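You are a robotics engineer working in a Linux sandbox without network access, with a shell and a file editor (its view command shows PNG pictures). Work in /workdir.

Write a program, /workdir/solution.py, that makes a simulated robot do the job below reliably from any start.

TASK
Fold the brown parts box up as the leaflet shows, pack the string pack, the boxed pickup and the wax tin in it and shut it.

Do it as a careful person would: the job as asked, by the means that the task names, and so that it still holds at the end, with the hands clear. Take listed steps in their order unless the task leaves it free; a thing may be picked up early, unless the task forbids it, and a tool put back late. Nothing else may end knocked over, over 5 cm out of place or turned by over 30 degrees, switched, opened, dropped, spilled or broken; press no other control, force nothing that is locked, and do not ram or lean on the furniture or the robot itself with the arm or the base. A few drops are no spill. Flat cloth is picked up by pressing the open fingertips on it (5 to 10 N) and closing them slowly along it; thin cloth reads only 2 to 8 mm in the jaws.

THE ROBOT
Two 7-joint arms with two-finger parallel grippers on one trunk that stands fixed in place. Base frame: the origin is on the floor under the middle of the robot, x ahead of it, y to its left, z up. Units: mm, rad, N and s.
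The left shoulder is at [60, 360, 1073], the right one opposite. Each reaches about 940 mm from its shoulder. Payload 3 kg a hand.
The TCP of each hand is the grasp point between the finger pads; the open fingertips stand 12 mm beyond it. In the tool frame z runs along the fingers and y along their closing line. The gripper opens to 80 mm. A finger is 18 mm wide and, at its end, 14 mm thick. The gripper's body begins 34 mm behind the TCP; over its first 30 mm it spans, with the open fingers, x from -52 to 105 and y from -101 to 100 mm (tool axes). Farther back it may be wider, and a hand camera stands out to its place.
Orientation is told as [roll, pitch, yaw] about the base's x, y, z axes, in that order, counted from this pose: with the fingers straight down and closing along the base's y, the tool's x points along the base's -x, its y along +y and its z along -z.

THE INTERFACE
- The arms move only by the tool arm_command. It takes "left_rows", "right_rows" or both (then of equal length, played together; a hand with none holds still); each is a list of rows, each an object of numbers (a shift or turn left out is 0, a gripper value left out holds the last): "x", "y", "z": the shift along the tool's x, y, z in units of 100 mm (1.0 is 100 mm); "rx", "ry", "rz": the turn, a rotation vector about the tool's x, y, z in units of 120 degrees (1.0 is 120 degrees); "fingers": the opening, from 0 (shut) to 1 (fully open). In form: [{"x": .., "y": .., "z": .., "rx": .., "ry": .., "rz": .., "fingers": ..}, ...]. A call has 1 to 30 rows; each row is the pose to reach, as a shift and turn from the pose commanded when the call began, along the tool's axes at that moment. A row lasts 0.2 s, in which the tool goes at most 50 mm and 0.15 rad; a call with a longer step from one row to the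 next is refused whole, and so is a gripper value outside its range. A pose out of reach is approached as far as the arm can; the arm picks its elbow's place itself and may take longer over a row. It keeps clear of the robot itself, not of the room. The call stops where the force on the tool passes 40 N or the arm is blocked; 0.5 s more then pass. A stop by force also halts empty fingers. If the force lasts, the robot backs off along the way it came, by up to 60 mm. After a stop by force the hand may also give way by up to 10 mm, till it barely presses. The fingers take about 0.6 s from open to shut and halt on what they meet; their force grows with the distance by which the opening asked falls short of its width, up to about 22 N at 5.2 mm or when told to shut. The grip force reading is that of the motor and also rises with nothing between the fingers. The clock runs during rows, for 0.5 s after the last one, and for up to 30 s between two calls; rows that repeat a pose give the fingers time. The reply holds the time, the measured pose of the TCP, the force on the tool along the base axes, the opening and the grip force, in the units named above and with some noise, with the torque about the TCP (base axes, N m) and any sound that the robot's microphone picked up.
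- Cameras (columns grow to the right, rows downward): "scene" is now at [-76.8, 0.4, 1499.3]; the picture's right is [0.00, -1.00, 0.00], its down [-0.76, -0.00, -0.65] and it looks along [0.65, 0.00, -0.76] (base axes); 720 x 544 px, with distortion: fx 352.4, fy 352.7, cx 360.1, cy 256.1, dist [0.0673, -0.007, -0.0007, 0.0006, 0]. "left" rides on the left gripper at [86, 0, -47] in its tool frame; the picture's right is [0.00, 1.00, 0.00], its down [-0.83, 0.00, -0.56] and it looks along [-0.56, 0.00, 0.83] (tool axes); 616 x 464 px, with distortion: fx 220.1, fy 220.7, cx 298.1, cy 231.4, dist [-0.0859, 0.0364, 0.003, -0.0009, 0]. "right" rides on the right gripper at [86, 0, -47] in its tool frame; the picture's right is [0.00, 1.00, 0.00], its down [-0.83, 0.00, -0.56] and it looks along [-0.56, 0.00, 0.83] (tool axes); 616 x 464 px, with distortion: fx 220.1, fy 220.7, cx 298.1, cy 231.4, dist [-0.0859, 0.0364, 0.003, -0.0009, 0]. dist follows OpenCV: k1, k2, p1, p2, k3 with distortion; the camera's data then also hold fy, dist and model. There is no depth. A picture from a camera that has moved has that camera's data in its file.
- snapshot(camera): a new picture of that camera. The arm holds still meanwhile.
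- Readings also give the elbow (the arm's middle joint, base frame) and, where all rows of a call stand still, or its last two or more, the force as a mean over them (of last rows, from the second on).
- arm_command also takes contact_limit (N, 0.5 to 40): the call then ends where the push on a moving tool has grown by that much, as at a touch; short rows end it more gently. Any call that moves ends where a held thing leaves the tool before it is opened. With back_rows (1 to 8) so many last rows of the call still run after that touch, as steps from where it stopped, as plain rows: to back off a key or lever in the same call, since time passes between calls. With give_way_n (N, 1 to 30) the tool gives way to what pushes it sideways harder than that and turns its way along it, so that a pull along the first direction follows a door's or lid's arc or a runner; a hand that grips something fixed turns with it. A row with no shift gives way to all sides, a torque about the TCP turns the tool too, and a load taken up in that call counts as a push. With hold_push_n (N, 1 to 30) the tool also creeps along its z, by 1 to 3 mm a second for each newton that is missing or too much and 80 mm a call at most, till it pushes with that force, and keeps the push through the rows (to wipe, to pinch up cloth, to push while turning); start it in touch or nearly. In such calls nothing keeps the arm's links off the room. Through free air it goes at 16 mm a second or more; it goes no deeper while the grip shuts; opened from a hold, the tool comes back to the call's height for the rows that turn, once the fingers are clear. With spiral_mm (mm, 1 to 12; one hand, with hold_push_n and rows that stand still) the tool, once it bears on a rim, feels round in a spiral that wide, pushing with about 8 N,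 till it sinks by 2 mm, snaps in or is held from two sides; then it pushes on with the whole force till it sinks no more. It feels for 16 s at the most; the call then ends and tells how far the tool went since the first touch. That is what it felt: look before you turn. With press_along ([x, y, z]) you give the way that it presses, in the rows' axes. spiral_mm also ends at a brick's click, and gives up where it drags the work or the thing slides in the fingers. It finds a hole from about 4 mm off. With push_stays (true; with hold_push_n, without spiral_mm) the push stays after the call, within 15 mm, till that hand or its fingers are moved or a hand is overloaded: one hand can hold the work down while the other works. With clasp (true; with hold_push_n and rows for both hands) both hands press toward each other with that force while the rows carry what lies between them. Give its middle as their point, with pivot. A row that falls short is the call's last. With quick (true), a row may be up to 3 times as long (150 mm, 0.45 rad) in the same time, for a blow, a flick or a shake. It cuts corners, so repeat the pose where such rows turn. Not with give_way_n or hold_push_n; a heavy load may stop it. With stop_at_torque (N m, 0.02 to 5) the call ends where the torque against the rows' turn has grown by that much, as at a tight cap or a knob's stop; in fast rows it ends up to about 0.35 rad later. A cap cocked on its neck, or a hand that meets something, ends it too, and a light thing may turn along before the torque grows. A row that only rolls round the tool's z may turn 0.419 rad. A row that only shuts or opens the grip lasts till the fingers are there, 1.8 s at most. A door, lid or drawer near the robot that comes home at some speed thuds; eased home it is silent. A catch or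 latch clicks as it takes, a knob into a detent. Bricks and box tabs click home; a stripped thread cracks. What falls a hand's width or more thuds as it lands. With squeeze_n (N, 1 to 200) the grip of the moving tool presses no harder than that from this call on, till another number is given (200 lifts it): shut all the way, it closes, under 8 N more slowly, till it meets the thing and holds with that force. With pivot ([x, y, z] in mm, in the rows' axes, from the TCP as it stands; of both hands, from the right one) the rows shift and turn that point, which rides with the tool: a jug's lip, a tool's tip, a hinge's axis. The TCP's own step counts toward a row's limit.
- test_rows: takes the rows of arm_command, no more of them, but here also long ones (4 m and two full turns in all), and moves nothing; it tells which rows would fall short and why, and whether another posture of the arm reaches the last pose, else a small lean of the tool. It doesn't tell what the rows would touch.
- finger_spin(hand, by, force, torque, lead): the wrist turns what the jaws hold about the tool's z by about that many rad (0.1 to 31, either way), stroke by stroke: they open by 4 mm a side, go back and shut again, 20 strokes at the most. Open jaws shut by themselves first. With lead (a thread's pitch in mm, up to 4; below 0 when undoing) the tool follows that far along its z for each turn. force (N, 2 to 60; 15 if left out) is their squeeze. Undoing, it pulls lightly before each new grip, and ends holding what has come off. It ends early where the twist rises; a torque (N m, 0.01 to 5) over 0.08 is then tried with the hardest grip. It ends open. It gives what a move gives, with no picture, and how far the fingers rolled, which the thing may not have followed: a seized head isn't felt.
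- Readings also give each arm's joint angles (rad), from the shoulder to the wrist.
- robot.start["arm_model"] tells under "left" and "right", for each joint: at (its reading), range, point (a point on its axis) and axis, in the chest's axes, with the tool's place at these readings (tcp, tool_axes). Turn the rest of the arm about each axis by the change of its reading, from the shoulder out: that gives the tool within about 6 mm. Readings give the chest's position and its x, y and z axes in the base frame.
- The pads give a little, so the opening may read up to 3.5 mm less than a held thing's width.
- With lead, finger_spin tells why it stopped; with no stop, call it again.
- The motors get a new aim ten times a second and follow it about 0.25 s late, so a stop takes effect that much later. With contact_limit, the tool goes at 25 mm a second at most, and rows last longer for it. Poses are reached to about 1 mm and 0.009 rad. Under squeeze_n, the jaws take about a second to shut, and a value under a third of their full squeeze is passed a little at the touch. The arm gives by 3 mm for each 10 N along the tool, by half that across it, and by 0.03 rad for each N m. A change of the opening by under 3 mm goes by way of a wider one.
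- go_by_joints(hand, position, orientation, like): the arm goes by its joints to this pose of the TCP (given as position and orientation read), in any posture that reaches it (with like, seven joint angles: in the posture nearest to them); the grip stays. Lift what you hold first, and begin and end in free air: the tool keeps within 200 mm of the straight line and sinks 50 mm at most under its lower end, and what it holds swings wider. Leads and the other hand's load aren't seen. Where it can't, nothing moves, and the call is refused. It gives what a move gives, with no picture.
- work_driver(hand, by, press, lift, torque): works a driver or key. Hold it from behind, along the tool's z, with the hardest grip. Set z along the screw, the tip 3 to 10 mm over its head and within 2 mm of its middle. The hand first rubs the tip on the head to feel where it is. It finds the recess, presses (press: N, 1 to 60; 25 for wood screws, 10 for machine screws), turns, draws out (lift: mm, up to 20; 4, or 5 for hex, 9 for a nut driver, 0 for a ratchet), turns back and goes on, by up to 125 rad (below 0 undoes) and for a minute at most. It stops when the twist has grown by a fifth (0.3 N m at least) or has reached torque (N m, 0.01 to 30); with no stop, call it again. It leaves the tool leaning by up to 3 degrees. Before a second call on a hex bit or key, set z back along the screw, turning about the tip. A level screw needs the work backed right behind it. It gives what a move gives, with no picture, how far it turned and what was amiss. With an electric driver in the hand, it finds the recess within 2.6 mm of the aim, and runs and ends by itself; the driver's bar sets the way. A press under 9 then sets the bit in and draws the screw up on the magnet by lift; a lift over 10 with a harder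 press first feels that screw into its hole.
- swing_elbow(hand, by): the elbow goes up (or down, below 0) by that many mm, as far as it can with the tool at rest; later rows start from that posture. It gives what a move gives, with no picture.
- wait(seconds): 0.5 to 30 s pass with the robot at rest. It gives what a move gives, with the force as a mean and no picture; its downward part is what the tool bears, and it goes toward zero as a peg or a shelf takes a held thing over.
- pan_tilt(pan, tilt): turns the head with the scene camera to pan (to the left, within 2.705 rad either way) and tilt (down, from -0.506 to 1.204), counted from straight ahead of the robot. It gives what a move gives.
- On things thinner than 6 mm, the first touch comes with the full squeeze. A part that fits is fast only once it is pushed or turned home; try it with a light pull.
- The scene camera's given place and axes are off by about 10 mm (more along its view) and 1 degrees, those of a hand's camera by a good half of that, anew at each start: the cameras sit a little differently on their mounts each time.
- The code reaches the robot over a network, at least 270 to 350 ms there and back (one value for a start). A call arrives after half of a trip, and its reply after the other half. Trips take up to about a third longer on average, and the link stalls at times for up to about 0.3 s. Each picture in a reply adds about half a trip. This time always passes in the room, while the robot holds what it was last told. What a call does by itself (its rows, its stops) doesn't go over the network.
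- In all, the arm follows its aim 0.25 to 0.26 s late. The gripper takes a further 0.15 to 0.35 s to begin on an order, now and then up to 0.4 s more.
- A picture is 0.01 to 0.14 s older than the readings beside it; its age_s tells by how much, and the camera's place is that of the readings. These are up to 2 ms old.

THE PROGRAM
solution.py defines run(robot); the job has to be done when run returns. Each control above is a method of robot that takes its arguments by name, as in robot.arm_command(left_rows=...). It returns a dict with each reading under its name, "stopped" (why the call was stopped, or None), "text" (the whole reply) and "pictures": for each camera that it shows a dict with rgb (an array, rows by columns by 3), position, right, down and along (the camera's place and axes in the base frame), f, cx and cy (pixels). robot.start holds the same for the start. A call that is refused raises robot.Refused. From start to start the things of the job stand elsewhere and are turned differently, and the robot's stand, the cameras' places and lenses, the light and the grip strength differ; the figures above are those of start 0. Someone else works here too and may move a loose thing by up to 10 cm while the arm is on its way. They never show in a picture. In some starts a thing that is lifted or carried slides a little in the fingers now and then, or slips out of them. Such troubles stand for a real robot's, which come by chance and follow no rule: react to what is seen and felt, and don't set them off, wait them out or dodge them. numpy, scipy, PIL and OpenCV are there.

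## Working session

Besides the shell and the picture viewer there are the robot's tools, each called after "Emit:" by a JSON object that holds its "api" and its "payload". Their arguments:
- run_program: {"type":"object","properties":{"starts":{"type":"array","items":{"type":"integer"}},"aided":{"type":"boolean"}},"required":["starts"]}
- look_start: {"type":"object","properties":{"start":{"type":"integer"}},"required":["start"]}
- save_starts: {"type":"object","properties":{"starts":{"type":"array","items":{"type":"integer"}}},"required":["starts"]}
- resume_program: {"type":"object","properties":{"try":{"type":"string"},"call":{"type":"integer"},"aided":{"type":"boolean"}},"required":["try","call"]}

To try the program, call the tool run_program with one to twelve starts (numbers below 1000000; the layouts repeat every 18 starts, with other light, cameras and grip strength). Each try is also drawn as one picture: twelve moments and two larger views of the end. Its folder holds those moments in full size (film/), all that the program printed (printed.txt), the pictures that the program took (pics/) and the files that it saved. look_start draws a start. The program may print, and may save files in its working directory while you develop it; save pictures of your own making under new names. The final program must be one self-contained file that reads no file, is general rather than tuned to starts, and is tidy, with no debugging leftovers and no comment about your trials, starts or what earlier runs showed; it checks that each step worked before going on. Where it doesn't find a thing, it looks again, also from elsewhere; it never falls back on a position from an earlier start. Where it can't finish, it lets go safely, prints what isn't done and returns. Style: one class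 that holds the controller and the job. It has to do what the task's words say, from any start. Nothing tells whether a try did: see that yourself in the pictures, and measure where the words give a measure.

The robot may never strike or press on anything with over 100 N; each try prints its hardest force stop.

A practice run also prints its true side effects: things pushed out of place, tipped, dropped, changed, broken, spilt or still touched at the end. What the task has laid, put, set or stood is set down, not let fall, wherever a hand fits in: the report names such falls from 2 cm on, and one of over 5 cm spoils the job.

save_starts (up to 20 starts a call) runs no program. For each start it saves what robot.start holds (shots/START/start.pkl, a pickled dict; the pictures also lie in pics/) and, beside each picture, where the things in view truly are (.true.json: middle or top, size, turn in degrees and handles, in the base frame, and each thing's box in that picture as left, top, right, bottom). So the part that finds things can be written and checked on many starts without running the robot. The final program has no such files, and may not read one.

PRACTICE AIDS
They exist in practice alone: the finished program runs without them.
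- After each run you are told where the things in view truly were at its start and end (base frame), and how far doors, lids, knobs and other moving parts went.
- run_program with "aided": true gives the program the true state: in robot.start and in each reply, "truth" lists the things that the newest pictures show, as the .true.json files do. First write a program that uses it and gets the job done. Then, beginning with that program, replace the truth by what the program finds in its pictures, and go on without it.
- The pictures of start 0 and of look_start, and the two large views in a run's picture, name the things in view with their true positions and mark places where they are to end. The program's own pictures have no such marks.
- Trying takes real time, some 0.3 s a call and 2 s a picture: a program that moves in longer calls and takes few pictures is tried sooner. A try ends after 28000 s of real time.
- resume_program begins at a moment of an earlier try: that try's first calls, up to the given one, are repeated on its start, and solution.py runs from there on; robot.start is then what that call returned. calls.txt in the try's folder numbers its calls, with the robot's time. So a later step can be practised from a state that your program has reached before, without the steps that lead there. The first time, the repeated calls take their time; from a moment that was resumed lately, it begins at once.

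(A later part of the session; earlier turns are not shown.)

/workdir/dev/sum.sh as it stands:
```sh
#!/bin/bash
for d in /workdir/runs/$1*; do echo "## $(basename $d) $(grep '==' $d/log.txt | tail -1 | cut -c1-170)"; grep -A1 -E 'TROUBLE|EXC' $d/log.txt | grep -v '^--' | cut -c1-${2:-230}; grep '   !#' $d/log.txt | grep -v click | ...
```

Emit:
{"api": "run_program", "payload": {"starts": [19,25,27,28,29,31,34,20], "aided": true}}

```text
start 19: the program ran to its end; ended at 1280 s after 631 calls; force stops 0; side effects: none; picture: runs/056_start19/film.png
truly, at the start (base frame, mm): brown parts box middle [636.0, 81.0, 741.0], turned 18.0 degrees; string pack middle [791.0, 226.0, 748.0], turned 87.0 degrees; brown parts box inside top [635.0, 83.0, 743.0], turned 18.0 degrees; boxed pickup middle [859.0, 36.0, 750.0], turned 156.0 degrees; wax tin middle [734.0, -168.0, 749.0], turned -171.0 degrees; brown parts box lid middle [579.0, 260.0, 741.0], turned to -0.0 degrees (shut 90.0, open 0.0); brown parts box lid flap middle [553.0, 342.0, 741.0], turned to 0.0 degrees (shut 90.0, open 0.0); brown parts box right lid wing middle [669.0, 291.0, 741.0], turned to 0.0 degrees (shut 90.0, open 0.0); brown parts box left lid wing middle [487.0, 234.0, 741.0], turned to 0.0 degrees (shut 90.0, open 0.0); brown parts box back wall middle [606.0, 173.0, 741.0], turned to -0.0 degrees (shut 90.0, open 0.0); brown parts box right back ear middle [708.0, 204.0, 741.0], turned to 0.0 degrees (shut 90.0, open 0.0); brown parts box inner wall middle [681.0, -63.0, 741.0], turned to 0.0 degrees (shut 90.0, open 0.0); brown parts box left back ear middle [506.0, 140.0, 741.0], turned to 0.0 degrees (shut 90.0, open 0.0); brown parts box left front ear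 middle [564.0, -44.0, 741.0], turned to -0.0 degrees (shut 90.0, open 0.0); brown parts box wall top middle [673.0, -37.0, 741.0], turned to -0.0 degrees (shut 90.0, open 0.0); brown parts box front wall middle [665.0, -11.0, 741.0], turned to -0.0 degrees (shut 90.0, open 0.0)
truly, at the end (base frame, mm): brown parts box inside top [603.0, 24.0, 743.0], turned 7.0 degrees; brown parts box back wall middle [595.0, 94.0, 766.0], turned to 87.6 degrees (shut 90.0, open 0.0); brown parts box wall top middle [612.0, -46.0, 791.0], turned to 89.3 degrees (shut 90.0, open 0.0); brown parts box front wall middle [612.0, -49.0, 766.0], turned to 89.4 degrees (shut 90.0, open 0.0); brown parts box left lid wing middle [527.0, 18.0, 769.0], turned to 90.2 degrees (shut 90.0, open 0.0); brown parts box inner wall middle [611.0, -42.0, 766.0], turned to 89.9 degrees (shut 90.0, open 0.0); brown parts box lid middle [603.0, 29.0, 787.0], turned to 94.9 degrees (shut 90.0, open 0.0); brown parts box left side middle [523.0, 13.0, 766.0], turned to 89.7 degrees (shut 90.0, open 0.0)
truly, parts that move: brown parts box lid turns from 90 (shut) to 0 (open) degrees: -0 at the start, -0.5 to 94.9 on the way, 94.9 at the end; brown parts box lid flap turns from 90 (shut) to 0 (open) degrees: 0 at the start, 0 to 103.6 on the way, 84.8 at the end; brown parts box right lid wing turns from 90 (shut) to 0 (open) degrees: 0 at the start, 0 to 166.8 on the way, 91.4 at the end; brown parts box left lid wing turns from 90 (shut) to 0 (open) degrees: 0 at the start, 0 to 164.7 on the way, 90.2 at the end; brown parts box back wall turns from 90 (shut) to 0 (open) degrees: -0 at the start, -1 to 90.5 on the way, 87.6 at the end; brown parts box right back ear turns from 90 (shut) to 0 (open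) degrees: 0 at the start, -10 to 163.1 on the way, 89.4 at the end; brown parts box inner wall turns from 90 (shut) to 0 (open) degrees: 0 at the start, 0 to 122.5 on the way, 89.9 at the end; brown parts box left back ear turns from 90 (shut) to 0 (open) degrees: 0 at the start, -8.4 to 168.6 on the way, 89.4 at the end

start 25: the program ran to its end; ended at 1271 s after 622 calls; force stops 0; side effects: none; picture: runs/056_start25/film.png
truly, at the start (base frame, mm): brown parts box middle [432.0, 135.0, 741.0], turned 16.0 degrees; string pack middle [568.0, -157.0, 748.0], turned -13.0 degrees; brown parts box inside top [432.0, 136.0, 743.0], turned 16.0 degrees; boxed pickup middle [619.0, 281.0, 750.0], turned 109.0 degrees; wax tin middle [601.0, -40.0, 749.0], turned -105.0 degrees; brown parts box right lid wing middle [472.0, 344.0, 741.0], turned to 0.0 degrees (shut 90.0, open 0.0); brown parts box right back ear middle [508.0, 256.0, 741.0], turned to 0.0 degrees (shut 90.0, open 0.0); brown parts box lid middle [381.0, 315.0, 741.0], turned to 0.0 degrees (shut 90.0, open 0.0); brown parts box back wall middle [406.0, 227.0, 741.0], turned to -0.0 degrees (shut 90.0, open 0.0); brown parts box lid flap middle [357.0, 398.0, 741.0], turned to 0.0 degrees (shut 90.0, open 0.0); brown parts box inner wall middle [474.0, -11.0, 741.0], turned to 0.0 degrees (shut 90.0, open 0.0); brown parts box right side middle [534.0, 164.0, 741.0], turned to -0.0 degrees (shut 90.0, open 0.0); brown parts box right front ear middle [561.0, 70.0, 741.0], turned to -0.0 degrees (shut 90.0, open 0.0); brown parts box wall top middle [466.0, 15.0, 741.0], turned to -0.0 degrees (shut 90.0, open 0.0); brown parts box left lid wing middle [288.0, 291.0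, 741.0], turned to 0.0 degrees (shut 90.0, open 0.0); brown parts box left back ear middle [304.0, 197.0, 741.0], turned to 0.0 degrees (shut 90.0, open 0.0)
truly, at the end (base frame, mm): brown parts box inside top [439.0, 30.0, 743.0], turned 3.0 degrees; brown parts box back wall middle [436.0, 101.0, 766.0], turned to 87.6 degrees (shut 90.0, open 0.0); pin block middle [718.0, 565.0, 749.0], turned -90.0 degrees; brown parts box wall top middle [443.0, -40.0, 791.0], turned to 90.3 degrees (shut 90.0, open 0.0); brown parts box lid middle [439.0, 35.0, 788.0], turned to 94.5 degrees (shut 90.0, open 0.0); brown parts box front wall middle [444.0, -44.0, 766.0], turned to 89.4 degrees (shut 90.0, open 0.0); brown parts box inner wall middle [443.0, -36.0, 766.0], turned to 88.9 degrees (shut 90.0, open 0.0); brown parts box right side middle [521.0, 33.0, 766.0], turned to 89.6 degrees (shut 90.0, open 0.0); brown parts box left lid wing middle [363.0, 29.0, 769.0], turned to 91.5 degrees (shut 90.0, open 0.0); brown parts box left side middle [358.0, 24.0, 766.0], turned to 89.6 degrees (shut 90.0, open 0.0)
truly, parts that move: brown parts box right lid wing turns from 90 (shut) to 0 (open) degrees: 0 at the start, 0 to 165.6 on the way, 91.2 at the end; brown parts box right back ear turns from 90 (shut) to 0 (open) degrees: 0 at the start, -7.9 to 162.7 on the way, 89.4 at the end; brown parts box lid turns from 90 (shut) to 0 (open) degrees: 0 at the start, -0.5 to 94.5 on the way, 94.5 at the end; brown parts box back wall turns from 90 (shut) to 0 (open) degrees: -0 at the start, -0.8 to 90.6 on the way, 87.6 at the end; brown parts box lid flap turns from 90 (shut) to 0 (open) degrees: 0 at the start, 0 to 106.3 on the way, 85.2 at the end; brown parts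 box inner wall turns from 90 (shut) to 0 (open) degrees: 0 at the start, 0 to 124.5 on the way, 88.9 at the end; brown parts box right side turns from 90 (shut) to 0 (open) degrees: -0 at the start, -0 to 138.6 on the way, 89.6 at the end; brown parts box right front ear turns from 90 (shut) to 0 (open) degrees: -0 at the start, -8 to 143.8 on the way, 89.6 at the end

start 27: the program ran to its end; ended at 1383 s after 668 calls; force stops 0; side effects: none; picture: runs/056_start27/film.png
truly, at the start (base frame, mm): brown parts box middle [648.0, -4.0, 741.0], turned -6.0 degrees; string pack middle [860.0, 61.0, 748.0], turned -9.0 degrees; brown parts box inside top [648.0, -3.0, 743.0], turned -6.0 degrees; boxed pickup middle [864.0, -64.0, 750.0], turned -66.0 degrees; wax tin middle [747.0, -253.0, 749.0], turned -30.0 degrees; brown parts box left back ear middle [553.0, 103.0, 741.0], turned to 0.0 degrees (shut 90.0, open 0.0); brown parts box left lid wing middle [574.0, 195.0, 741.0], turned to 0.0 degrees (shut 90.0, open 0.0); brown parts box inner wall middle [631.0, -155.0, 741.0], turned to 0.0 degrees (shut 90.0, open 0.0); brown parts box wall top middle [634.0, -128.0, 741.0], turned to -0.0 degrees (shut 90.0, open 0.0); brown parts box lid middle [669.0, 182.0, 741.0], turned to -0.0 degrees (shut 90.0, open 0.0); brown parts box left side middle [542.0, 8.0, 741.0], turned to -0.0 degrees (shut 90.0, open 0.0); brown parts box back wall middle [659.0, 91.0, 741.0], turned to -0.0 degrees (shut 90.0, open 0.0); brown parts box front wall middle [637.0, -100.0, 741.0], turned to -0.0 degrees (shut 90.0, open 0.0); brown parts box right front ear middle [742.0, -113.0, 741.0], turned to -0.0 degrees (shut 90.0, open 0.0);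 brown parts box lid flap middle [679.0, 268.0, 741.0], turned to 0.0 degrees (shut 90.0, open 0.0); brown parts box left front ear middle [532.0, -89.0, 741.0], turned to -0.0 degrees (shut 90.0, open 0.0)
truly, at the end (base frame, mm): brown parts box inside top [624.0, 24.0, 743.0], turned 7.0 degrees; brown parts box back wall middle [614.0, 94.0, 766.0], turned to 87.6 degrees (shut 90.0, open 0.0); brown parts box wall top middle [633.0, -46.0, 791.0], turned to 90.0 degrees (shut 90.0, open 0.0); brown parts box left lid wing middle [547.0, 17.0, 769.0], turned to 90.2 degrees (shut 90.0, open 0.0); brown parts box front wall middle [633.0, -49.0, 766.0], turned to 89.4 degrees (shut 90.0, open 0.0); brown parts box left side middle [543.0, 12.0, 766.0], turned to 89.6 degrees (shut 90.0, open 0.0); brown parts box lid middle [623.0, 29.0, 788.0], turned to 94.8 degrees (shut 90.0, open 0.0); brown parts box inner wall middle [632.0, -42.0, 766.0], turned to 89.2 degrees (shut 90.0, open 0.0)
truly, parts that move: brown parts box left back ear turns from 90 (shut) to 0 (open) degrees: 0 at the start, -8.5 to 163.3 on the way, 89.5 at the end; brown parts box left lid wing turns from 90 (shut) to 0 (open) degrees: 0 at the start, 0 to 164.5 on the way, 90.2 at the end; brown parts box inner wall turns from 90 (shut) to 0 (open) degrees: 0 at the start, 0 to 123.2 on the way, 89.2 at the end; brown parts box wall top turns from 90 (shut) to 0 (open) degrees: -0 at the start, -0.2 to 91.6 on the way, 90 at the end; brown parts box lid turns from 90 (shut) to 0 (open) degrees: -0 at the start, -0.8 to 94.8 on the way, 94.8 at the end; brown parts box left side turns from 90 (shut) to 0 (open) degrees: -0 at the start, -0 to 138.8 on the way, 89.6 at the end; brown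 parts box back wall turns from 90 (shut) to 0 (open) degrees: -0 at the start, -1 to 90.5 on the way, 87.6 at the end; brown parts box front wall turns from 90 (shut) to 0 (open) degrees: -0 at the start, -0.2 to 92.9 on the way, 89.4 at the end

start 28: the program ran to its end; ended at 1355 s after 651 calls; force stops 0; side effects: none; picture: runs/056_start28/film.png
truly, at the start (base frame, mm): brown parts box middle [612.0, -101.0, 741.0], turned -13.0 degrees; string pack middle [829.0, 139.0, 748.0], turned 106.0 degrees; brown parts box inside top [612.0, -99.0, 743.0], turned -13.0 degrees; boxed pickup middle [834.0, 7.0, 750.0], turned 26.0 degrees; wax tin middle [800.0, -181.0, 749.0], turned 155.0 degrees; brown parts box left lid wing middle [560.0, 106.0, 741.0], turned to 0.0 degrees (shut 90.0, open 0.0); brown parts box inner wall middle [578.0, -249.0, 741.0], turned to 0.0 degrees (shut 90.0, open 0.0); brown parts box wall top middle [584.0, -222.0, 741.0], turned to -0.0 degrees (shut 90.0, open 0.0); brown parts box right front ear middle [694.0, -219.0, 741.0], turned to -0.0 degrees (shut 90.0, open 0.0); brown parts box front wall middle [591.0, -195.0, 741.0], turned to -0.0 degrees (shut 90.0, open 0.0); brown parts box lid flap middle [671.0, 166.0, 741.0], turned to 0.0 degrees (shut 90.0, open 0.0); brown parts box left back ear middle [529.0, 16.0, 741.0], turned to 0.0 degrees (shut 90.0, open 0.0); brown parts box lid middle [652.0, 82.0, 741.0], turned to 0.0 degrees (shut 90.0, open 0.0); brown parts box right side middle [715.0, -124.0, 741.0], turned to -0.0 degrees (shut 90.0, open 0.0); brown parts box back wall middle [633.0, -7.0, 741.0], turned to -0.0 degrees (shut 90.0, open 0.0); brown parts box left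 front ear middle [487.0, -173.0, 741.0], turned to -0.0 degrees (shut 90.0, open 0.0)
truly, at the end (base frame, mm): brown parts box inside top [610.0, 30.0, 743.0], turned 7.0 degrees; brown parts box back wall middle [601.0, 100.0, 766.0], turned to 87.6 degrees (shut 90.0, open 0.0); brown parts box left lid wing middle [534.0, 23.0, 769.0], turned to 90.8 degrees (shut 90.0, open 0.0); brown parts box wall top middle [620.0, -40.0, 791.0], turned to 89.8 degrees (shut 90.0, open 0.0); brown parts box lid middle [610.0, 35.0, 787.0], turned to 95.0 degrees (shut 90.0, open 0.0); brown parts box left side middle [530.0, 17.0, 766.0], turned to 89.7 degrees (shut 90.0, open 0.0); brown parts box front wall middle [620.0, -43.0, 766.0], turned to 89.4 degrees (shut 90.0, open 0.0); brown parts box inner wall middle [619.0, -36.0, 766.0], turned to 89.4 degrees (shut 90.0, open 0.0)
truly, parts that move: brown parts box left lid wing turns from 90 (shut) to 0 (open) degrees: 0 at the start, 0 to 165.3 on the way, 90.8 at the end; brown parts box inner wall turns from 90 (shut) to 0 (open) degrees: 0 at the start, 0 to 124.7 on the way, 89.4 at the end; brown parts box wall top turns from 90 (shut) to 0 (open) degrees: -0 at the start, -0.2 to 91.4 on the way, 89.8 at the end; brown parts box right front ear turns from 90 (shut) to 0 (open) degrees: -0 at the start, -9.6 to 142.6 on the way, 89.6 at the end; brown parts box front wall turns from 90 (shut) to 0 (open) degrees: -0 at the start, -0.2 to 92.7 on the way, 89.4 at the end; brown parts box lid flap turns from 90 (shut) to 0 (open) degrees: 0 at the start, 0 to 101.9 on the way, 84.6 at the end; brown parts box left back ear turns from 90 (shut) to 0 (open) degrees: 0 at the start, -10.7 to 167 on the way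, 89.4 at the end; brown parts box lid turns from 90 (shut) to 0 (open) degrees: 0 at the start, -0.5 to 95 on the way, 95 at the end

start 29: the program ran to its end; ended at 1358 s after 653 calls; force stops 0; side effects: none; picture: runs/056_start29/film.png
truly, at the start (base frame, mm): brown parts box middle [457.0, -107.0, 741.0], turned -11.0 degrees; string pack middle [637.0, 174.0, 748.0], turned 104.0 degrees; brown parts box inside top [458.0, -106.0, 743.0], turned -11.0 degrees; boxed pickup middle [709.0, -37.0, 750.0], turned 154.0 degrees; wax tin middle [678.0, -210.0, 749.0], turned -90.0 degrees; brown parts box right front ear middle [542.0, -224.0, 741.0], turned to -0.0 degrees (shut 90.0, open 0.0); brown parts box lid flap middle [511.0, 161.0, 741.0], turned to 0.0 degrees (shut 90.0, open 0.0); brown parts box right side middle [562.0, -128.0, 741.0], turned to -0.0 degrees (shut 90.0, open 0.0); brown parts box wall top middle [433.0, -229.0, 741.0], turned to -0.0 degrees (shut 90.0, open 0.0); brown parts box front wall middle [439.0, -202.0, 741.0], turned to -0.0 degrees (shut 90.0, open 0.0); brown parts box inner wall middle [428.0, -256.0, 741.0], turned to -0.0 degrees (shut 90.0, open 0.0); brown parts box lid middle [494.0, 76.0, 741.0], turned to -0.0 degrees (shut 90.0, open 0.0); brown parts box right lid wing middle [588.0, 61.0, 741.0], turned to 0.0 degrees (shut 90.0, open 0.0); brown parts box left lid wing middle [401.0, 98.0, 741.0], turned to 0.0 degrees (shut 90.0, open 0.0); brown parts box right back ear middle [580.0, -34.0, 741.0], turned to 0.0 degrees (shut 90.0, open 0.0); brown parts box left front ear middle [334.0, -182.0, 741.0], turned to -0.0 degrees (shut 90.0, open 0.0)
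truly, at the end (base frame, mm): brown parts box inside top [467.0, 18.0, 743.0], turned 11.0 degrees; pin block middle [718.0, 515.0, 749.0], turned -90.0 degrees; brown parts box back wall middle [453.0, 87.0, 766.0], turned to 87.6 degrees (shut 90.0, open 0.0); brown parts box wall top middle [481.0, -51.0, 791.0], turned to 89.7 degrees (shut 90.0, open 0.0); brown parts box front wall middle [481.0, -54.0, 766.0], turned to 89.4 degrees (shut 90.0, open 0.0); brown parts box inner wall middle [480.0, -47.0, 766.0], turned to 89.5 degrees (shut 90.0, open 0.0); brown parts box lid middle [466.0, 23.0, 787.0], turned to 95.0 degrees (shut 90.0, open 0.0); brown parts box right side middle [547.0, 32.0, 766.0], turned to 89.7 degrees (shut 90.0, open 0.0); brown parts box left lid wing middle [391.0, 6.0, 769.0], turned to 90.4 degrees (shut 90.0, open 0.0); brown parts box left side middle [387.0, 0.0, 766.0], turned to 89.7 degrees (shut 90.0, open 0.0)
truly, parts that move: brown parts box right front ear turns from 90 (shut) to 0 (open) degrees: -0 at the start, -8.5 to 143.2 on the way, 89.6 at the end; brown parts box lid flap turns from 90 (shut) to 0 (open) degrees: 0 at the start, 0 to 99.8 on the way, 84.6 at the end; brown parts box right side turns from 90 (shut) to 0 (open) degrees: -0 at the start, -0 to 138.9 on the way, 89.7 at the end; brown parts box wall top turns from 90 (shut) to 0 (open) degrees: -0 at the start, -0.2 to 91.6 on the way, 89.7 at the end; brown parts box front wall turns from 90 (shut) to 0 (open) degrees: -0 at the start, -0.3 to 90.6 on the way, 89.4 at the end; brown parts box inner wall turns from 90 (shut) to 0 (open) degrees: -0 at the start, -0 to 123.5 on the way, 89.5 at the end; brown parts box lid turns from 90 (shut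) to 0 (open) degrees: -0 at the start, -0.7 to 95 on the way, 95 at the end; brown parts box right lid wing turns from 90 (shut) to 0 (open) degrees: 0 at the start, 0 to 166.2 on the way, 91.6 at the end
pack boxed pickup: the boxed pickup is not between the fingers

start 31: the program ran to its end; ended at 1279 s after 618 calls; force stops 0; side effects: none; picture: runs/056_start31/film.png
truly, at the start (base frame, mm): brown parts box middle [543.0, 172.0, 741.0], turned 26.0 degrees; string pack middle [714.0, 338.0, 748.0], turned -127.0 degrees; brown parts box inside top [542.0, 174.0, 743.0], turned 26.0 degrees; boxed pickup middle [763.0, 147.0, 750.0], turned 163.0 degrees; wax tin middle [766.0, -9.0, 749.0], turned 51.0 degrees; brown parts box right lid wing middle [546.0, 385.0, 741.0], turned to 0.0 degrees (shut 90.0, open 0.0); brown parts box lid middle [461.0, 341.0, 741.0], turned to -0.0 degrees (shut 90.0, open 0.0); brown parts box lid flap middle [423.0, 419.0, 741.0], turned to 0.0 degrees (shut 90.0, open 0.0); brown parts box right back ear middle [596.0, 305.0, 741.0], turned to 0.0 degrees (shut 90.0, open 0.0); brown parts box back wall middle [501.0, 259.0, 741.0], turned to -0.0 degrees (shut 90.0, open 0.0); brown parts box left lid wing middle [374.0, 302.0, 741.0], turned to 0.0 degrees (shut 90.0, open 0.0); brown parts box right side middle [638.0, 219.0, 741.0], turned to -0.0 degrees (shut 90.0, open 0.0); brown parts box left back ear middle [406.0, 212.0, 741.0], turned to 0.0 degrees (shut 90.0, open 0.0); brown parts box inner wall middle [609.0, 36.0, 741.0], turned to -0.0 degrees (shut 90.0, open 0.0); brown parts box wall top middle [597.0, 61.0, 741.0], turned to -0.0 degrees (shut 90.0, open 0.0); brown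 parts box left side middle [447.0, 126.0, 741.0], turned to -0.0 degrees (shut 90.0, open 0.0)
truly, at the end (base frame, mm): brown parts box inside top [553.0, 25.0, 743.0], turned 12.0 degrees; brown parts box back wall middle [537.0, 94.0, 766.0], turned to 87.6 degrees (shut 90.0, open 0.0); brown parts box wall top middle [568.0, -44.0, 791.0], turned to 90.1 degrees (shut 90.0, open 0.0); brown parts box front wall middle [568.0, -47.0, 766.0], turned to 89.4 degrees (shut 90.0, open 0.0); brown parts box lid middle [551.0, 30.0, 788.0], turned to 94.7 degrees (shut 90.0, open 0.0); brown parts box inner wall middle [567.0, -40.0, 766.0], turned to 89.0 degrees (shut 90.0, open 0.0); brown parts box left lid wing middle [477.0, 12.0, 769.0], turned to 91.1 degrees (shut 90.0, open 0.0); brown parts box left side middle [473.0, 6.0, 766.0], turned to 89.6 degrees (shut 90.0, open 0.0); brown parts box right side middle [633.0, 41.0, 766.0], turned to 89.6 degrees (shut 90.0, open 0.0)
truly, parts that move: brown parts box right lid wing turns from 90 (shut) to 0 (open) degrees: 0 at the start, 0 to 166.8 on the way, 91.7 at the end; brown parts box lid turns from 90 (shut) to 0 (open) degrees: -0 at the start, -0.5 to 94.7 on the way, 94.7 at the end; brown parts box lid flap turns from 90 (shut) to 0 (open) degrees: 0 at the start, 0 to 103.5 on the way, 84.9 at the end; brown parts box right back ear turns from 90 (shut) to 0 (open) degrees: 0 at the start, -11 to 165.5 on the way, 89.5 at the end; brown parts box back wall turns from 90 (shut) to 0 (open) degrees: -0 at the start, -1.3 to 90.5 on the way, 87.6 at the end; brown parts box left lid wing turns from 90 (shut) to 0 (open) degrees: 0 at the start, 0 to 165.1 on the way, 91.1 at the end; brown parts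 box right side turns from 90 (shut) to 0 (open) degrees: -0 at the start, -0 to 140.1 on the way, 89.6 at the end; brown parts box left back ear turns from 90 (shut) to 0 (open) degrees: 0 at the start, -12.1 to 168 on the way, 89.5 at the end

start 34: the program ran to its end; ended at 1323 s after 645 calls; force stops 0; side effects: none; picture: runs/056_start34/film.png
truly, at the start (base frame, mm): brown parts box middle [569.0, 88.0, 741.0], turned 12.0 degrees; string pack middle [779.0, 164.0, 748.0], turned 140.0 degrees; brown parts box inside top [568.0, 89.0, 743.0], turned 12.0 degrees; boxed pickup middle [754.0, -140.0, 750.0], turned -78.0 degrees; wax tin middle [842.0, -54.0, 749.0], turned 150.0 degrees; brown parts box lid middle [531.0, 271.0, 741.0], turned to 0.0 degrees (shut 90.0, open 0.0); brown parts box left lid wing middle [437.0, 255.0, 741.0], turned to 0.0 degrees (shut 90.0, open 0.0); brown parts box lid flap middle [513.0, 356.0, 741.0], turned to 0.0 degrees (shut 90.0, open 0.0); brown parts box back wall middle [549.0, 182.0, 741.0], turned to -0.0 degrees (shut 90.0, open 0.0); brown parts box right lid wing middle [624.0, 294.0, 741.0], turned to 0.0 degrees (shut 90.0, open 0.0); brown parts box left back ear middle [445.0, 160.0, 741.0], turned to 0.0 degrees (shut 90.0, open 0.0); brown parts box inner wall middle [599.0, -61.0, 741.0], turned to 0.0 degrees (shut 90.0, open 0.0); brown parts box left front ear middle [485.0, -29.0, 741.0], turned to -0.0 degrees (shut 90.0, open 0.0); brown parts box right back ear middle [653.0, 203.0, 741.0], turned to 0.0 degrees (shut 90.0, open 0.0); brown parts box wall top middle [594.0, -34.0, 741.0], turned to -0.0 degrees (shut 90.0, open 0.0); brown parts box front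 wall middle [588.0, -6.0, 741.0], turned to -0.0 degrees (shut 90.0, open 0.0)
truly, at the end (base frame, mm): brown parts box inside top [605.0, 24.0, 743.0], turned 7.0 degrees; brown parts box back wall middle [596.0, 94.0, 766.0], turned to 88.4 degrees (shut 90.0, open 0.0); brown parts box wall top middle [614.0, -46.0, 791.0], turned to 89.8 degrees (shut 90.0, open 0.0); brown parts box front wall middle [614.0, -49.0, 766.0], turned to 89.4 degrees (shut 90.0, open 0.0); brown parts box left lid wing middle [529.0, 17.0, 770.0], turned to 91.5 degrees (shut 90.0, open 0.0); brown parts box lid middle [604.0, 29.0, 788.0], turned to 93.4 degrees (shut 90.0, open 0.0); brown parts box inner wall middle [613.0, -42.0, 766.0], turned to 89.3 degrees (shut 90.0, open 0.0); brown parts box left side middle [524.0, 12.0, 766.0], turned to 89.5 degrees (shut 90.0, open 0.0)
truly, parts that move: brown parts box lid turns from 90 (shut) to 0 (open) degrees: 0 at the start, -0.6 to 93.4 on the way, 93.4 at the end; brown parts box left lid wing turns from 90 (shut) to 0 (open) degrees: 0 at the start, 0 to 166.3 on the way, 91.5 at the end; brown parts box lid flap turns from 90 (shut) to 0 (open) degrees: 0 at the start, 0 to 108.2 on the way, 86.4 at the end; brown parts box back wall turns from 90 (shut) to 0 (open) degrees: -0 at the start, -1.2 to 90.6 on the way, 88.4 at the end; brown parts box right lid wing turns from 90 (shut) to 0 (open) degrees: 0 at the start, 0 to 165.2 on the way, 91 at the end; brown parts box left back ear turns from 90 (shut) to 0 (open) degrees: 0 at the start, -10 to 164.2 on the way, 89.5 at the end; brown parts box inner wall turns from 90 (shut) to 0 (open) degrees: 0 at the start, 0 to 123.7 on the way, 89.3 at the end; brown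 parts box left front ear turns from 90 (shut) to 0 (open) degrees: -0 at the start, -10.1 to 145.7 on the way, 89.6 at the end

start 20: the program ran to its end; ended at 1257 s after 619 calls; force stops 0; side effects: none; picture: runs/056_start20/film.png
truly, at the start (base frame, mm): brown parts box middle [503.0, -6.0, 741.0], turned 36.0 degrees; string pack middle [687.0, 217.0, 748.0], turned 100.0 degrees; brown parts box inside top [502.0, -4.0, 743.0], turned 36.0 degrees; boxed pickup middle [724.0, 98.0, 750.0], turned -169.0 degrees; wax tin middle [724.0, -10.0, 749.0], turned 163.0 degrees; brown parts box inner wall middle [592.0, -129.0, 741.0], turned to -0.0 degrees (shut 90.0, open 0.0); brown parts box wall top middle [576.0, -107.0, 741.0], turned to -0.0 degrees (shut 90.0, open 0.0); brown parts box right lid wing middle [470.0, 204.0, 741.0], turned to 0.0 degrees (shut 90.0, open 0.0); brown parts box front wall middle [559.0, -84.0, 741.0], turned to -0.0 degrees (shut 90.0, open 0.0); brown parts box right back ear middle [534.0, 134.0, 741.0], turned to 0.0 degrees (shut 90.0, open 0.0); brown parts box right front ear middle [646.0, -23.0, 741.0], turned to -0.0 degrees (shut 90.0, open 0.0); brown parts box left front ear middle [474.0, -147.0, 741.0], turned to -0.0 degrees (shut 90.0, open 0.0); brown parts box lid middle [394.0, 146.0, 741.0], turned to -0.0 degrees (shut 90.0, open 0.0); brown parts box lid flap middle [344.0, 216.0, 741.0], turned to 0.0 degrees (shut 90.0, open 0.0); brown parts box right side middle [590.0, 56.0, 741.0], turned to -0.0 degrees (shut 90.0, open 0.0); brown parts box back wall middle [447.0, 72.0, 741.0], turned to -0.0 degrees (shut 90.0, open 0.0)
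truly, at the end (base frame, mm): brown parts box inside top [505.0, 19.0, 743.0], turned 8.0 degrees; brown parts box back wall middle [495.0, 89.0, 766.0], turned to 87.6 degrees (shut 90.0, open 0.0); brown parts box wall top middle [514.0, -51.0, 791.0], turned to 89.6 degrees (shut 90.0, open 0.0); brown parts box front wall middle [514.0, -54.0, 766.0], turned to 89.4 degrees (shut 90.0, open 0.0); brown parts box inner wall middle [513.0, -47.0, 766.0], turned to 89.6 degrees (shut 90.0, open 0.0); pin block middle [768.0, 565.0, 749.0], turned -90.0 degrees; brown parts box lid middle [504.0, 24.0, 787.0], turned to 95.0 degrees (shut 90.0, open 0.0); brown parts box left lid wing middle [428.0, 12.0, 769.0], turned to 90.7 degrees (shut 90.0, open 0.0); brown parts box left side middle [424.0, 6.0, 766.0], turned to 89.7 degrees (shut 90.0, open 0.0); brown parts box right side middle [586.0, 28.0, 766.0], turned to 89.7 degrees (shut 90.0, open 0.0)
truly, parts that move: brown parts box inner wall turns from 90 (shut) to 0 (open) degrees: -0 at the start, -0 to 124 on the way, 89.6 at the end; brown parts box wall top turns from 90 (shut) to 0 (open) degrees: -0 at the start, -0.2 to 91.4 on the way, 89.6 at the end; brown parts box right lid wing turns from 90 (shut) to 0 (open) degrees: 0 at the start, 0 to 166.5 on the way, 91.5 at the end; brown parts box front wall turns from 90 (shut) to 0 (open) degrees: -0 at the start, -0.2 to 92.1 on the way, 89.4 at the end; brown parts box right back ear turns from 90 (shut) to 0 (open) degrees: 0 at the start, -10.6 to 166.3 on the way, 89.5 at the end; brown parts box right front ear turns from 90 (shut) to 0 (open) degrees: -0 at the start, -10.6 to 144.5 on the way, 89.6 at the end; brown parts box left front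 ear turns from 90 (shut) to 0 (open) degrees: -0 at the start, -8.7 to 143.8 on the way, 89.6 at the end; brown parts box lid turns from 90 (shut) to 0 (open) degrees: -0 at the start, -0.5 to 95 on the way, 95 at the end
```

```bash
cd /workdir && dev/sum.sh 056 && grep -n -B14 -A22 TROUBLE runs/056_start29/log.txt | cut -c1-200
```

```text
## 056_start19 #631 == shut t=1280 real=1090 J=0.32l4 box[0.3 0.4]y0.4 Ns=90 Fs=89 NBe=89 FBe=89 F=89 T=89 I=90 B=88 Lid=95 Nw=90 Fl=85 
   !#288 stopped in row 3 (right hand): the held thing left the tool; the commanded pose is now the measured one
## 056_start20 #619 == shut t=1257 real=1069 J=0.31r4 box[0.9 1.4]y-0.6 Ns=89 Fs=89 NBe=90 FBe=90 F=89 T=90 I=90 B=88 Lid=95 Nw=91 Fw=92 Fl=85 
## 056_start25 #622 == shut t=1271 real=1046 J=0.32l4 box[-0.3 -0.3]y0.2 Ns=89 Fs=90 NBe=89 FBe=89 F=89 T=90 I=89 B=88 Lid=94 Fw=91 Fl=85 
   !#295 stopped in row 3 (right hand): the held thing left the tool; the commanded pose is now the measured one
## 056_start27 #668 == shut t=1383 real=1133 J=0.32l4 box[0.1 0.5]y0.2 Ns=90 Fs=89 NBe=90 FBe=90 F=89 T=90 I=89 B=88 Lid=95 Nw=90 Fl=85 
   !#301 stopped in row 4 (right hand): the held thing left the tool; the commanded pose is now the measured one
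   !#302 stopped in row 1 (right hand): the held thing left the tool; the commanded pose is now the measured one
## 056_start28 #651 == shut t=1355 real=1164 J=0.32l4 box[1.1 0.1]y0.1 Ns=90 Fs=89 NBe=89 FBe=89 F=89 T=90 I=89 B=88 Lid=95 Nw=91 Fl=85 
   !#282 stopped in row 4 (right hand): the held thing left the tool; the commanded pose is now the measured one
   !#300 stopped in row 4 (right hand): the held thing left the tool; the commanded pose is now the measured one
## 056_start29 #653 == shut t=1358 real=1099 J=0.21l4 box[-1.0 1.0]y0.3 Ns=89 Fs=90 NBe=90 FBe=90 F=89 T=90 I=90 B=88 Lid=95 Fw=92 Fl=85 
TROUBLE RuntimeError('the boxed pickup is not between the fingers') ['pack_boxed_pickup:1230', 'pack:1218', 'fetch:1201', 'put_in:1135', 'carry:1096', 'check_held:1092']
#528 at L[62 368 200] F[0 1 -0] g0 R[31 12 78] F[1 -0 0] g0 box[-1.5 -0.5]y-0.1 Ns=89 Fs=89 FFe=90 NBe=91 FBe=90 F=89 T=91 I=88 B=35 Lid=-1 Fw=92 
   !#527 stopped in row 9 (right hand): the held thing left the tool; the commanded pose is now the measured one
## 056_start31 #618 == shut t=1279 real=1040 J=0.31r4 box[0.3 1.1]y-0.6 Ns=90 Fs=89 NBe=90 FBe=90 F=89 T=90 I=89 B=88 Lid=95 Nw=91 Fw=92 Fl=85 
## 056_start34 #645 == shut t=1322 real=1127 J=0.31r4 box[-0.7 -4.4]y0.3 Ns=90 Fs=89 NBe=90 FBe=90 F=89 T=90 I=89 B=88 Lid=93 Nw=92 Fl=86 
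118-#484 spot string pack 0.90 1.00 true[197 110 -1] err[-1.4 0.3 -0.7] y0 box[-1.0 0.6]y0.0 
119-#488 gripped 53.2 [-88.5  -7.   -0.2] L[198 108 7] F[-0 0 -0] g53 box[-1.0 0.6]y0.0 
120-#491 look l q=0.75  box[-0.7 0.4]y-0.2 
121-#491 in hand 0.56 slid [0.  0.7 0. ] true[-21 7 72] err[-1.6 0.4 0.8] y-1 tilt7 L[-20 6 80] F[-0 -1 -1] g53 box[-0.7 0.4]y-0.2 
122-#495 down L[-20 6 13] F[0 1 0] g53 box[0.3 0.2]y-0.2 
123-#507 look l q=0.87  box[-1.5 -0.5]y-0.1 
124-#507 spot string pack 0.86 0.90 true[-44 8 2] err[-0.9 -0.3 -0.7] y0 box[-1.5 -0.5]y-0.1 
125-#512 == pack_string_pack t=1088 real=888 J=0.32l4 box[-1.5 -0.5]y-0.1 Ns=89 Fs=89 NBe=91 FBe=90 T=91 B=35 Lid=-1 Nw=91 Fw=92 Fl=50 
126-#513 spot boxed pickup 0.75 0.81 true[223 -112 -1] err[0.2 0.5 -0.7] y-0 box[-1.5 -0.5]y-0.1 
127-#513 grip boxed pickup right [ 222.7 -113.     6. ] [-37.9  -0.6  -0.8] True box[-1.5 -0.5]y-0.1 
128-#520 spot boxed pickup 0.78 0.89 true[223 -112 -1] err[-0.0 -0.5 -0.7] y-0 box[-1.5 -0.5]y-0.1 
129-#522 spot boxed pickup 0.76 0.62 true[223 -112 -1] err[-0.8 -0.4 -0.7] y-1 box[-1.5 -0.5]y-0.1 
130-#526 gripped 45.6 [-37.7  -0.6  -0.8] R[224 -112 5] F[-0 -0 1] g46 box[-1.5 -0.5]y-0.1 
131-   !#527 stopped in row 9 (right hand): the held thing left the tool; the commanded pose is now the measured one
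132:TROUBLE RuntimeError('the boxed pickup is not between the fingers') ['pack_boxed_pickup:1230', 'pack:1218', 'fetch:1201', 'put_in:1135', 'carry:1096', 'check_held:1092']
133-#528 at L[62 368 200] F[0 1 -0] g0 R[31 12 78] F[1 -0 0] g0 box[-1.5 -0.5]y-0.1 Ns=89 Fs=89 FFe=90 NBe=91 FBe=90 F=89 T=91 I=88 B=35 Lid=-1 Fw=92 
134-#535 look l q=1.00 F:90/89 T:88/91 I:92/88 B:32/35 Lid:2/-1 Fl:49/50 Ns:90/89 NFe:90/0 NBe:92/91 Nw:91/91 Fs:90/89 FFe:90/0 FBe:90/90 Fw:92/92 box[-1.2 0.5]y0.1 
135-#539 spot boxed pickup 0.73 0.81 true[225 -109 -1] err[-0.3 0.9 -0.7] y-0 box[-1.2 0.5]y0.1 
136-#539 grip boxed pickup right [ 225.3 -109.7    6. ] [-40.8  -0.9  -1. ] True box[-1.2 0.5]y0.1 
137-#544 spot boxed pickup 0.78 0.81 true[225 -109 -1] err[-1.1 -0.3 -0.7] y-0 box[-1.2 0.5]y0.1 
138-#546 spot boxed pickup 0.76 0.69 true[225 -109 -1] err[-1.2 -0.5 -0.7] y-0 box[-1.2 0.5]y0.1 
139-#550 gripped 45.9 [-41.   -0.9  -1. ] R[227 -109 7] F[0 1 -0] g46 box[-1.2 0.5]y0.1 
140-#553 look r q=0.83  box[-1.0 -0.1]y-0.5 
141-#553 in hand 0.53 slid [0.3 0.  0. ] true[29 12 69] err[-2.0 -0.4 -0.2] y-1 tilt2 R[31 11 77] F[0 0 -1] g46 box[-1.0 -0.1]y-0.5 
142-#557 down R[29 12 11] F[-0 -0 -0] g46 box[-0.8 0.8]y-0.5 
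143-#570 look r q=0.86  box[-1.6 0.4]y-0.2 
144-#570 spot boxed pickup 0.69 0.62 true[28 40 2] err[-0.0 -0.4 -0.7] y-0 box[-1.6 0.4]y-0.2 
145-#575 == pack_boxed_pickup t=1210 real=978 J=0.32l4 box[-1.6 0.4]y-0.2 Ns=89 Fs=89 NBe=91 FBe=90 T=91 B=35 Lid=-1 Nw=91 Fw=92 Fl=50 
146-#576 spot wax tin 0.82 1.00 true[155 -275 -1] err[-2.5 1.3 -0.7] box[-1.6 0.4]y-0.2 
147-#576 grip wax tin right [ 157.7 -276.7    6. ] [ 5.6 -0.   0.3] True box[-1.6 0.4]y-0.2 
148-#581 spot wax tin 0.85 0.68 true[155 -275 -1] err[-1.0 0.1 -0.7] box[-1.6 0.4]y-0.2 
149-#583 spot wax tin 0.86 0.52 true[155 -275 -1] err[-2.3 -0.3 -0.7] box[-1.6 0.4]y-0.2 
150-#587 gripped 48.2 [ 5.5 -0.   0.3] R[157 -275 6] F[-0 2 0] g48 box[-1.6 0.4]y-0.2 
151-#590 look r q=0.74  box[-1.3 0.8]y-0.3 
152-#590 in hand 0.92 slid [ 1.3 -1.9  0. ] true[28 -18 70] err[-2.9 2.8 2.5] R[29 -20 77] F[0 0 -1] g48 box[-1.3 0.8]y-0.3 
153-#594 down R[27 -19 10] F[-0 -0 0] g48 box[-1.3 0.8]y-0.3 
154-#600 look r q=0.95  box[-0.1 0.7]y-0.3 
```

View /workdir/runs/056_start29/film.png

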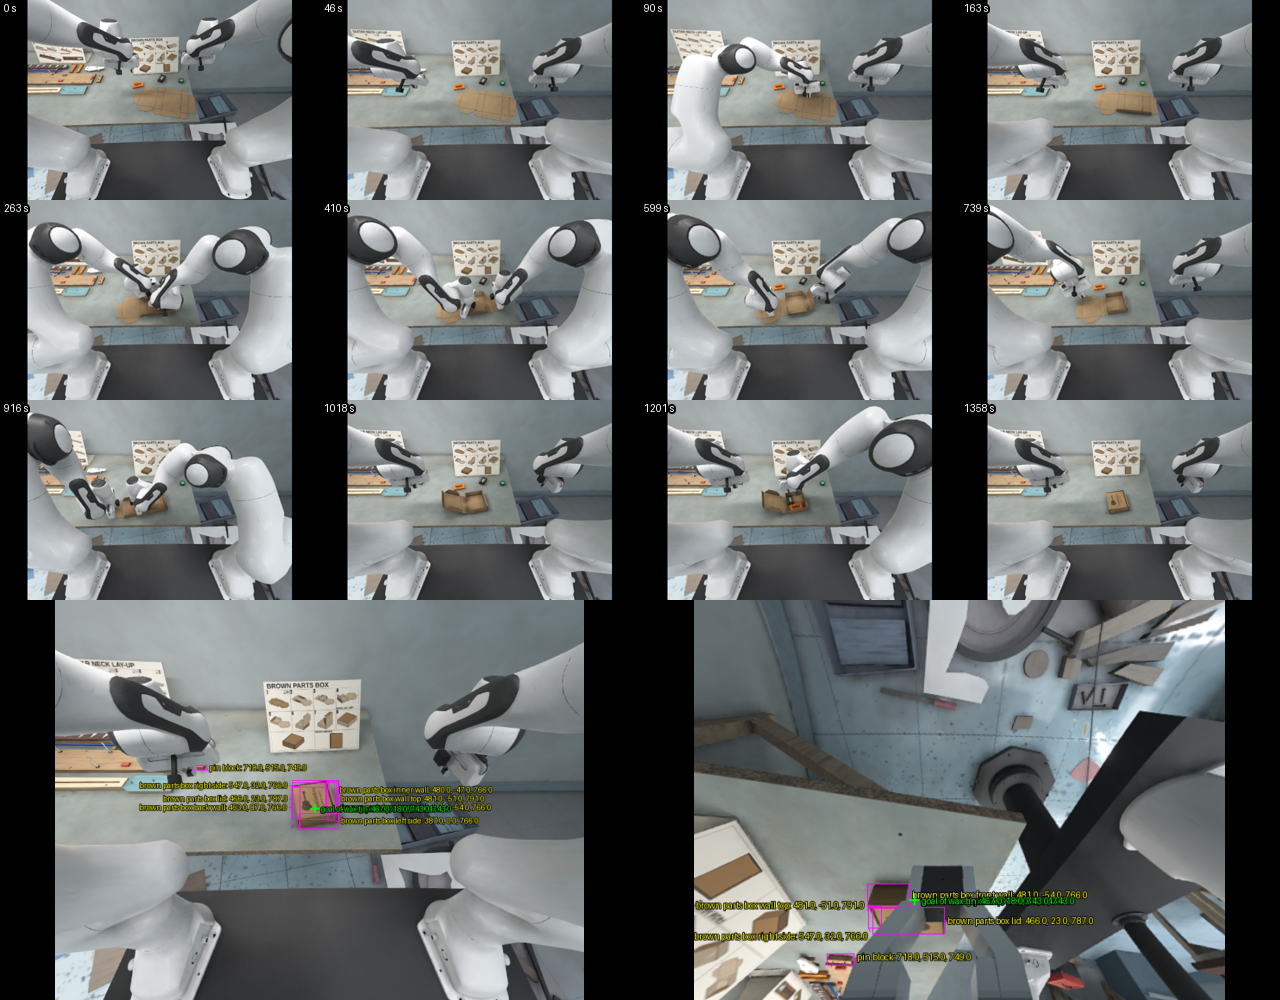

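```bash
cd /workdir && ls; ls dev; ls runs | head -80; find . -iname '*leaf*' | head
```

```text
dev
pics
runs
shots
solution.py
src
start0
base0.py
base1.py
cal.py
cal2.py
cam.py
col.py
ev2.py
ev3.py
evi.py
exp.py
items.py
mk.py
mk.sh
model.py
mont.py
off.py
py
src052
sub.py
sum.sh
t1.py
top.py
wrap.py
002_start3
003_start3
004_start3
005_start3
006_start3
007_start3
008_start3
009_start3
010_start3
011_start3
012_start3
013_start3
014_start3
015_start3
016_start3
017_start3
018_start3
019_start3
020_start3
021_start3
022_start3
023_start3
024_start3
025_start3
026_start3
027_start3
028_start3
029_start3
030_start3
031_start3
032_start3
033_start3
034_start2
034_start6
035_start6
036_start2
036_start6
037_start3
038_start0
038_start13
038_start9
039_start2
040_start2
041_start2
042_start2
043_start2
044_start2
045_start2
046_start11
046_start6
046_start7
046_start9
047_start9
048_start1
048_start10
048_start11
048_start6
048_start7
048_start9
049_start1
049_start10
049_start13
049_start16
049_start6
049_start9
050_start1
051_start1
052_start0
052_start12
052_start14
052_start15
052_start16
052_start17
052_start2
052_start3
052_start4
052_start5
052_start6
052_start8
053_start16
```

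```bash
cd /workdir && ls -t pics | tail -30; ls runs/002_start3 runs/002_start3/pics | head -40
```

```text
a.png
runs/002_start3:
calls.txt
film
film.png
pics
printed.txt
solution.py

runs/002_start3/pics:
000_left.json
000_left.png
000_right.json
000_right.png
000_scene.json
000_scene.png
003_right.json
003_right.png
006_right.json
006_right.png
008_right.json
008_right.png
011_right.json
011_right.png
013_right.json
013_right.png
015_right.json
015_right.png
019_right.json
019_right.png
021_right.json
021_right.png
024_right.json
024_right.png
026_right.json
026_right.png
```

```bash
cd /workdir && cat > /tmp/m.py <<'E'
import cv2,glob,numpy as np
fs=sorted(glob.glob('/workdir/runs/002_start3/pics/0*_right.png'))[1:]
ims=[cv2.resize(cv2.imread(f),(308,232)) for f in fs]
ims+= [ims[0]*0]*(12-len(ims))
cv2.imwrite('/workdir/pics/a.png',np.vstack([np.hstack(ims[i:i+4]) for i in (0,4,8)]))
print(fs)
E
python3 /tmp/m.py
```

```text
['/workdir/runs/002_start3/pics/003_right.png', '/workdir/runs/002_start3/pics/006_right.png', '/workdir/runs/002_start3/pics/008_right.png', '/workdir/runs/002_start3/pics/011_right.png', '/workdir/runs/002_start3/pics/013_right.png', '/workdir/runs/002_start3/pics/015_right.png', '/workdir/runs/002_start3/pics/019_right.png', '/workdir/runs/002_start3/pics/021_right.png', '/workdir/runs/002_start3/pics/024_right.png', '/workdir/runs/002_start3/pics/026_right.png']
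```

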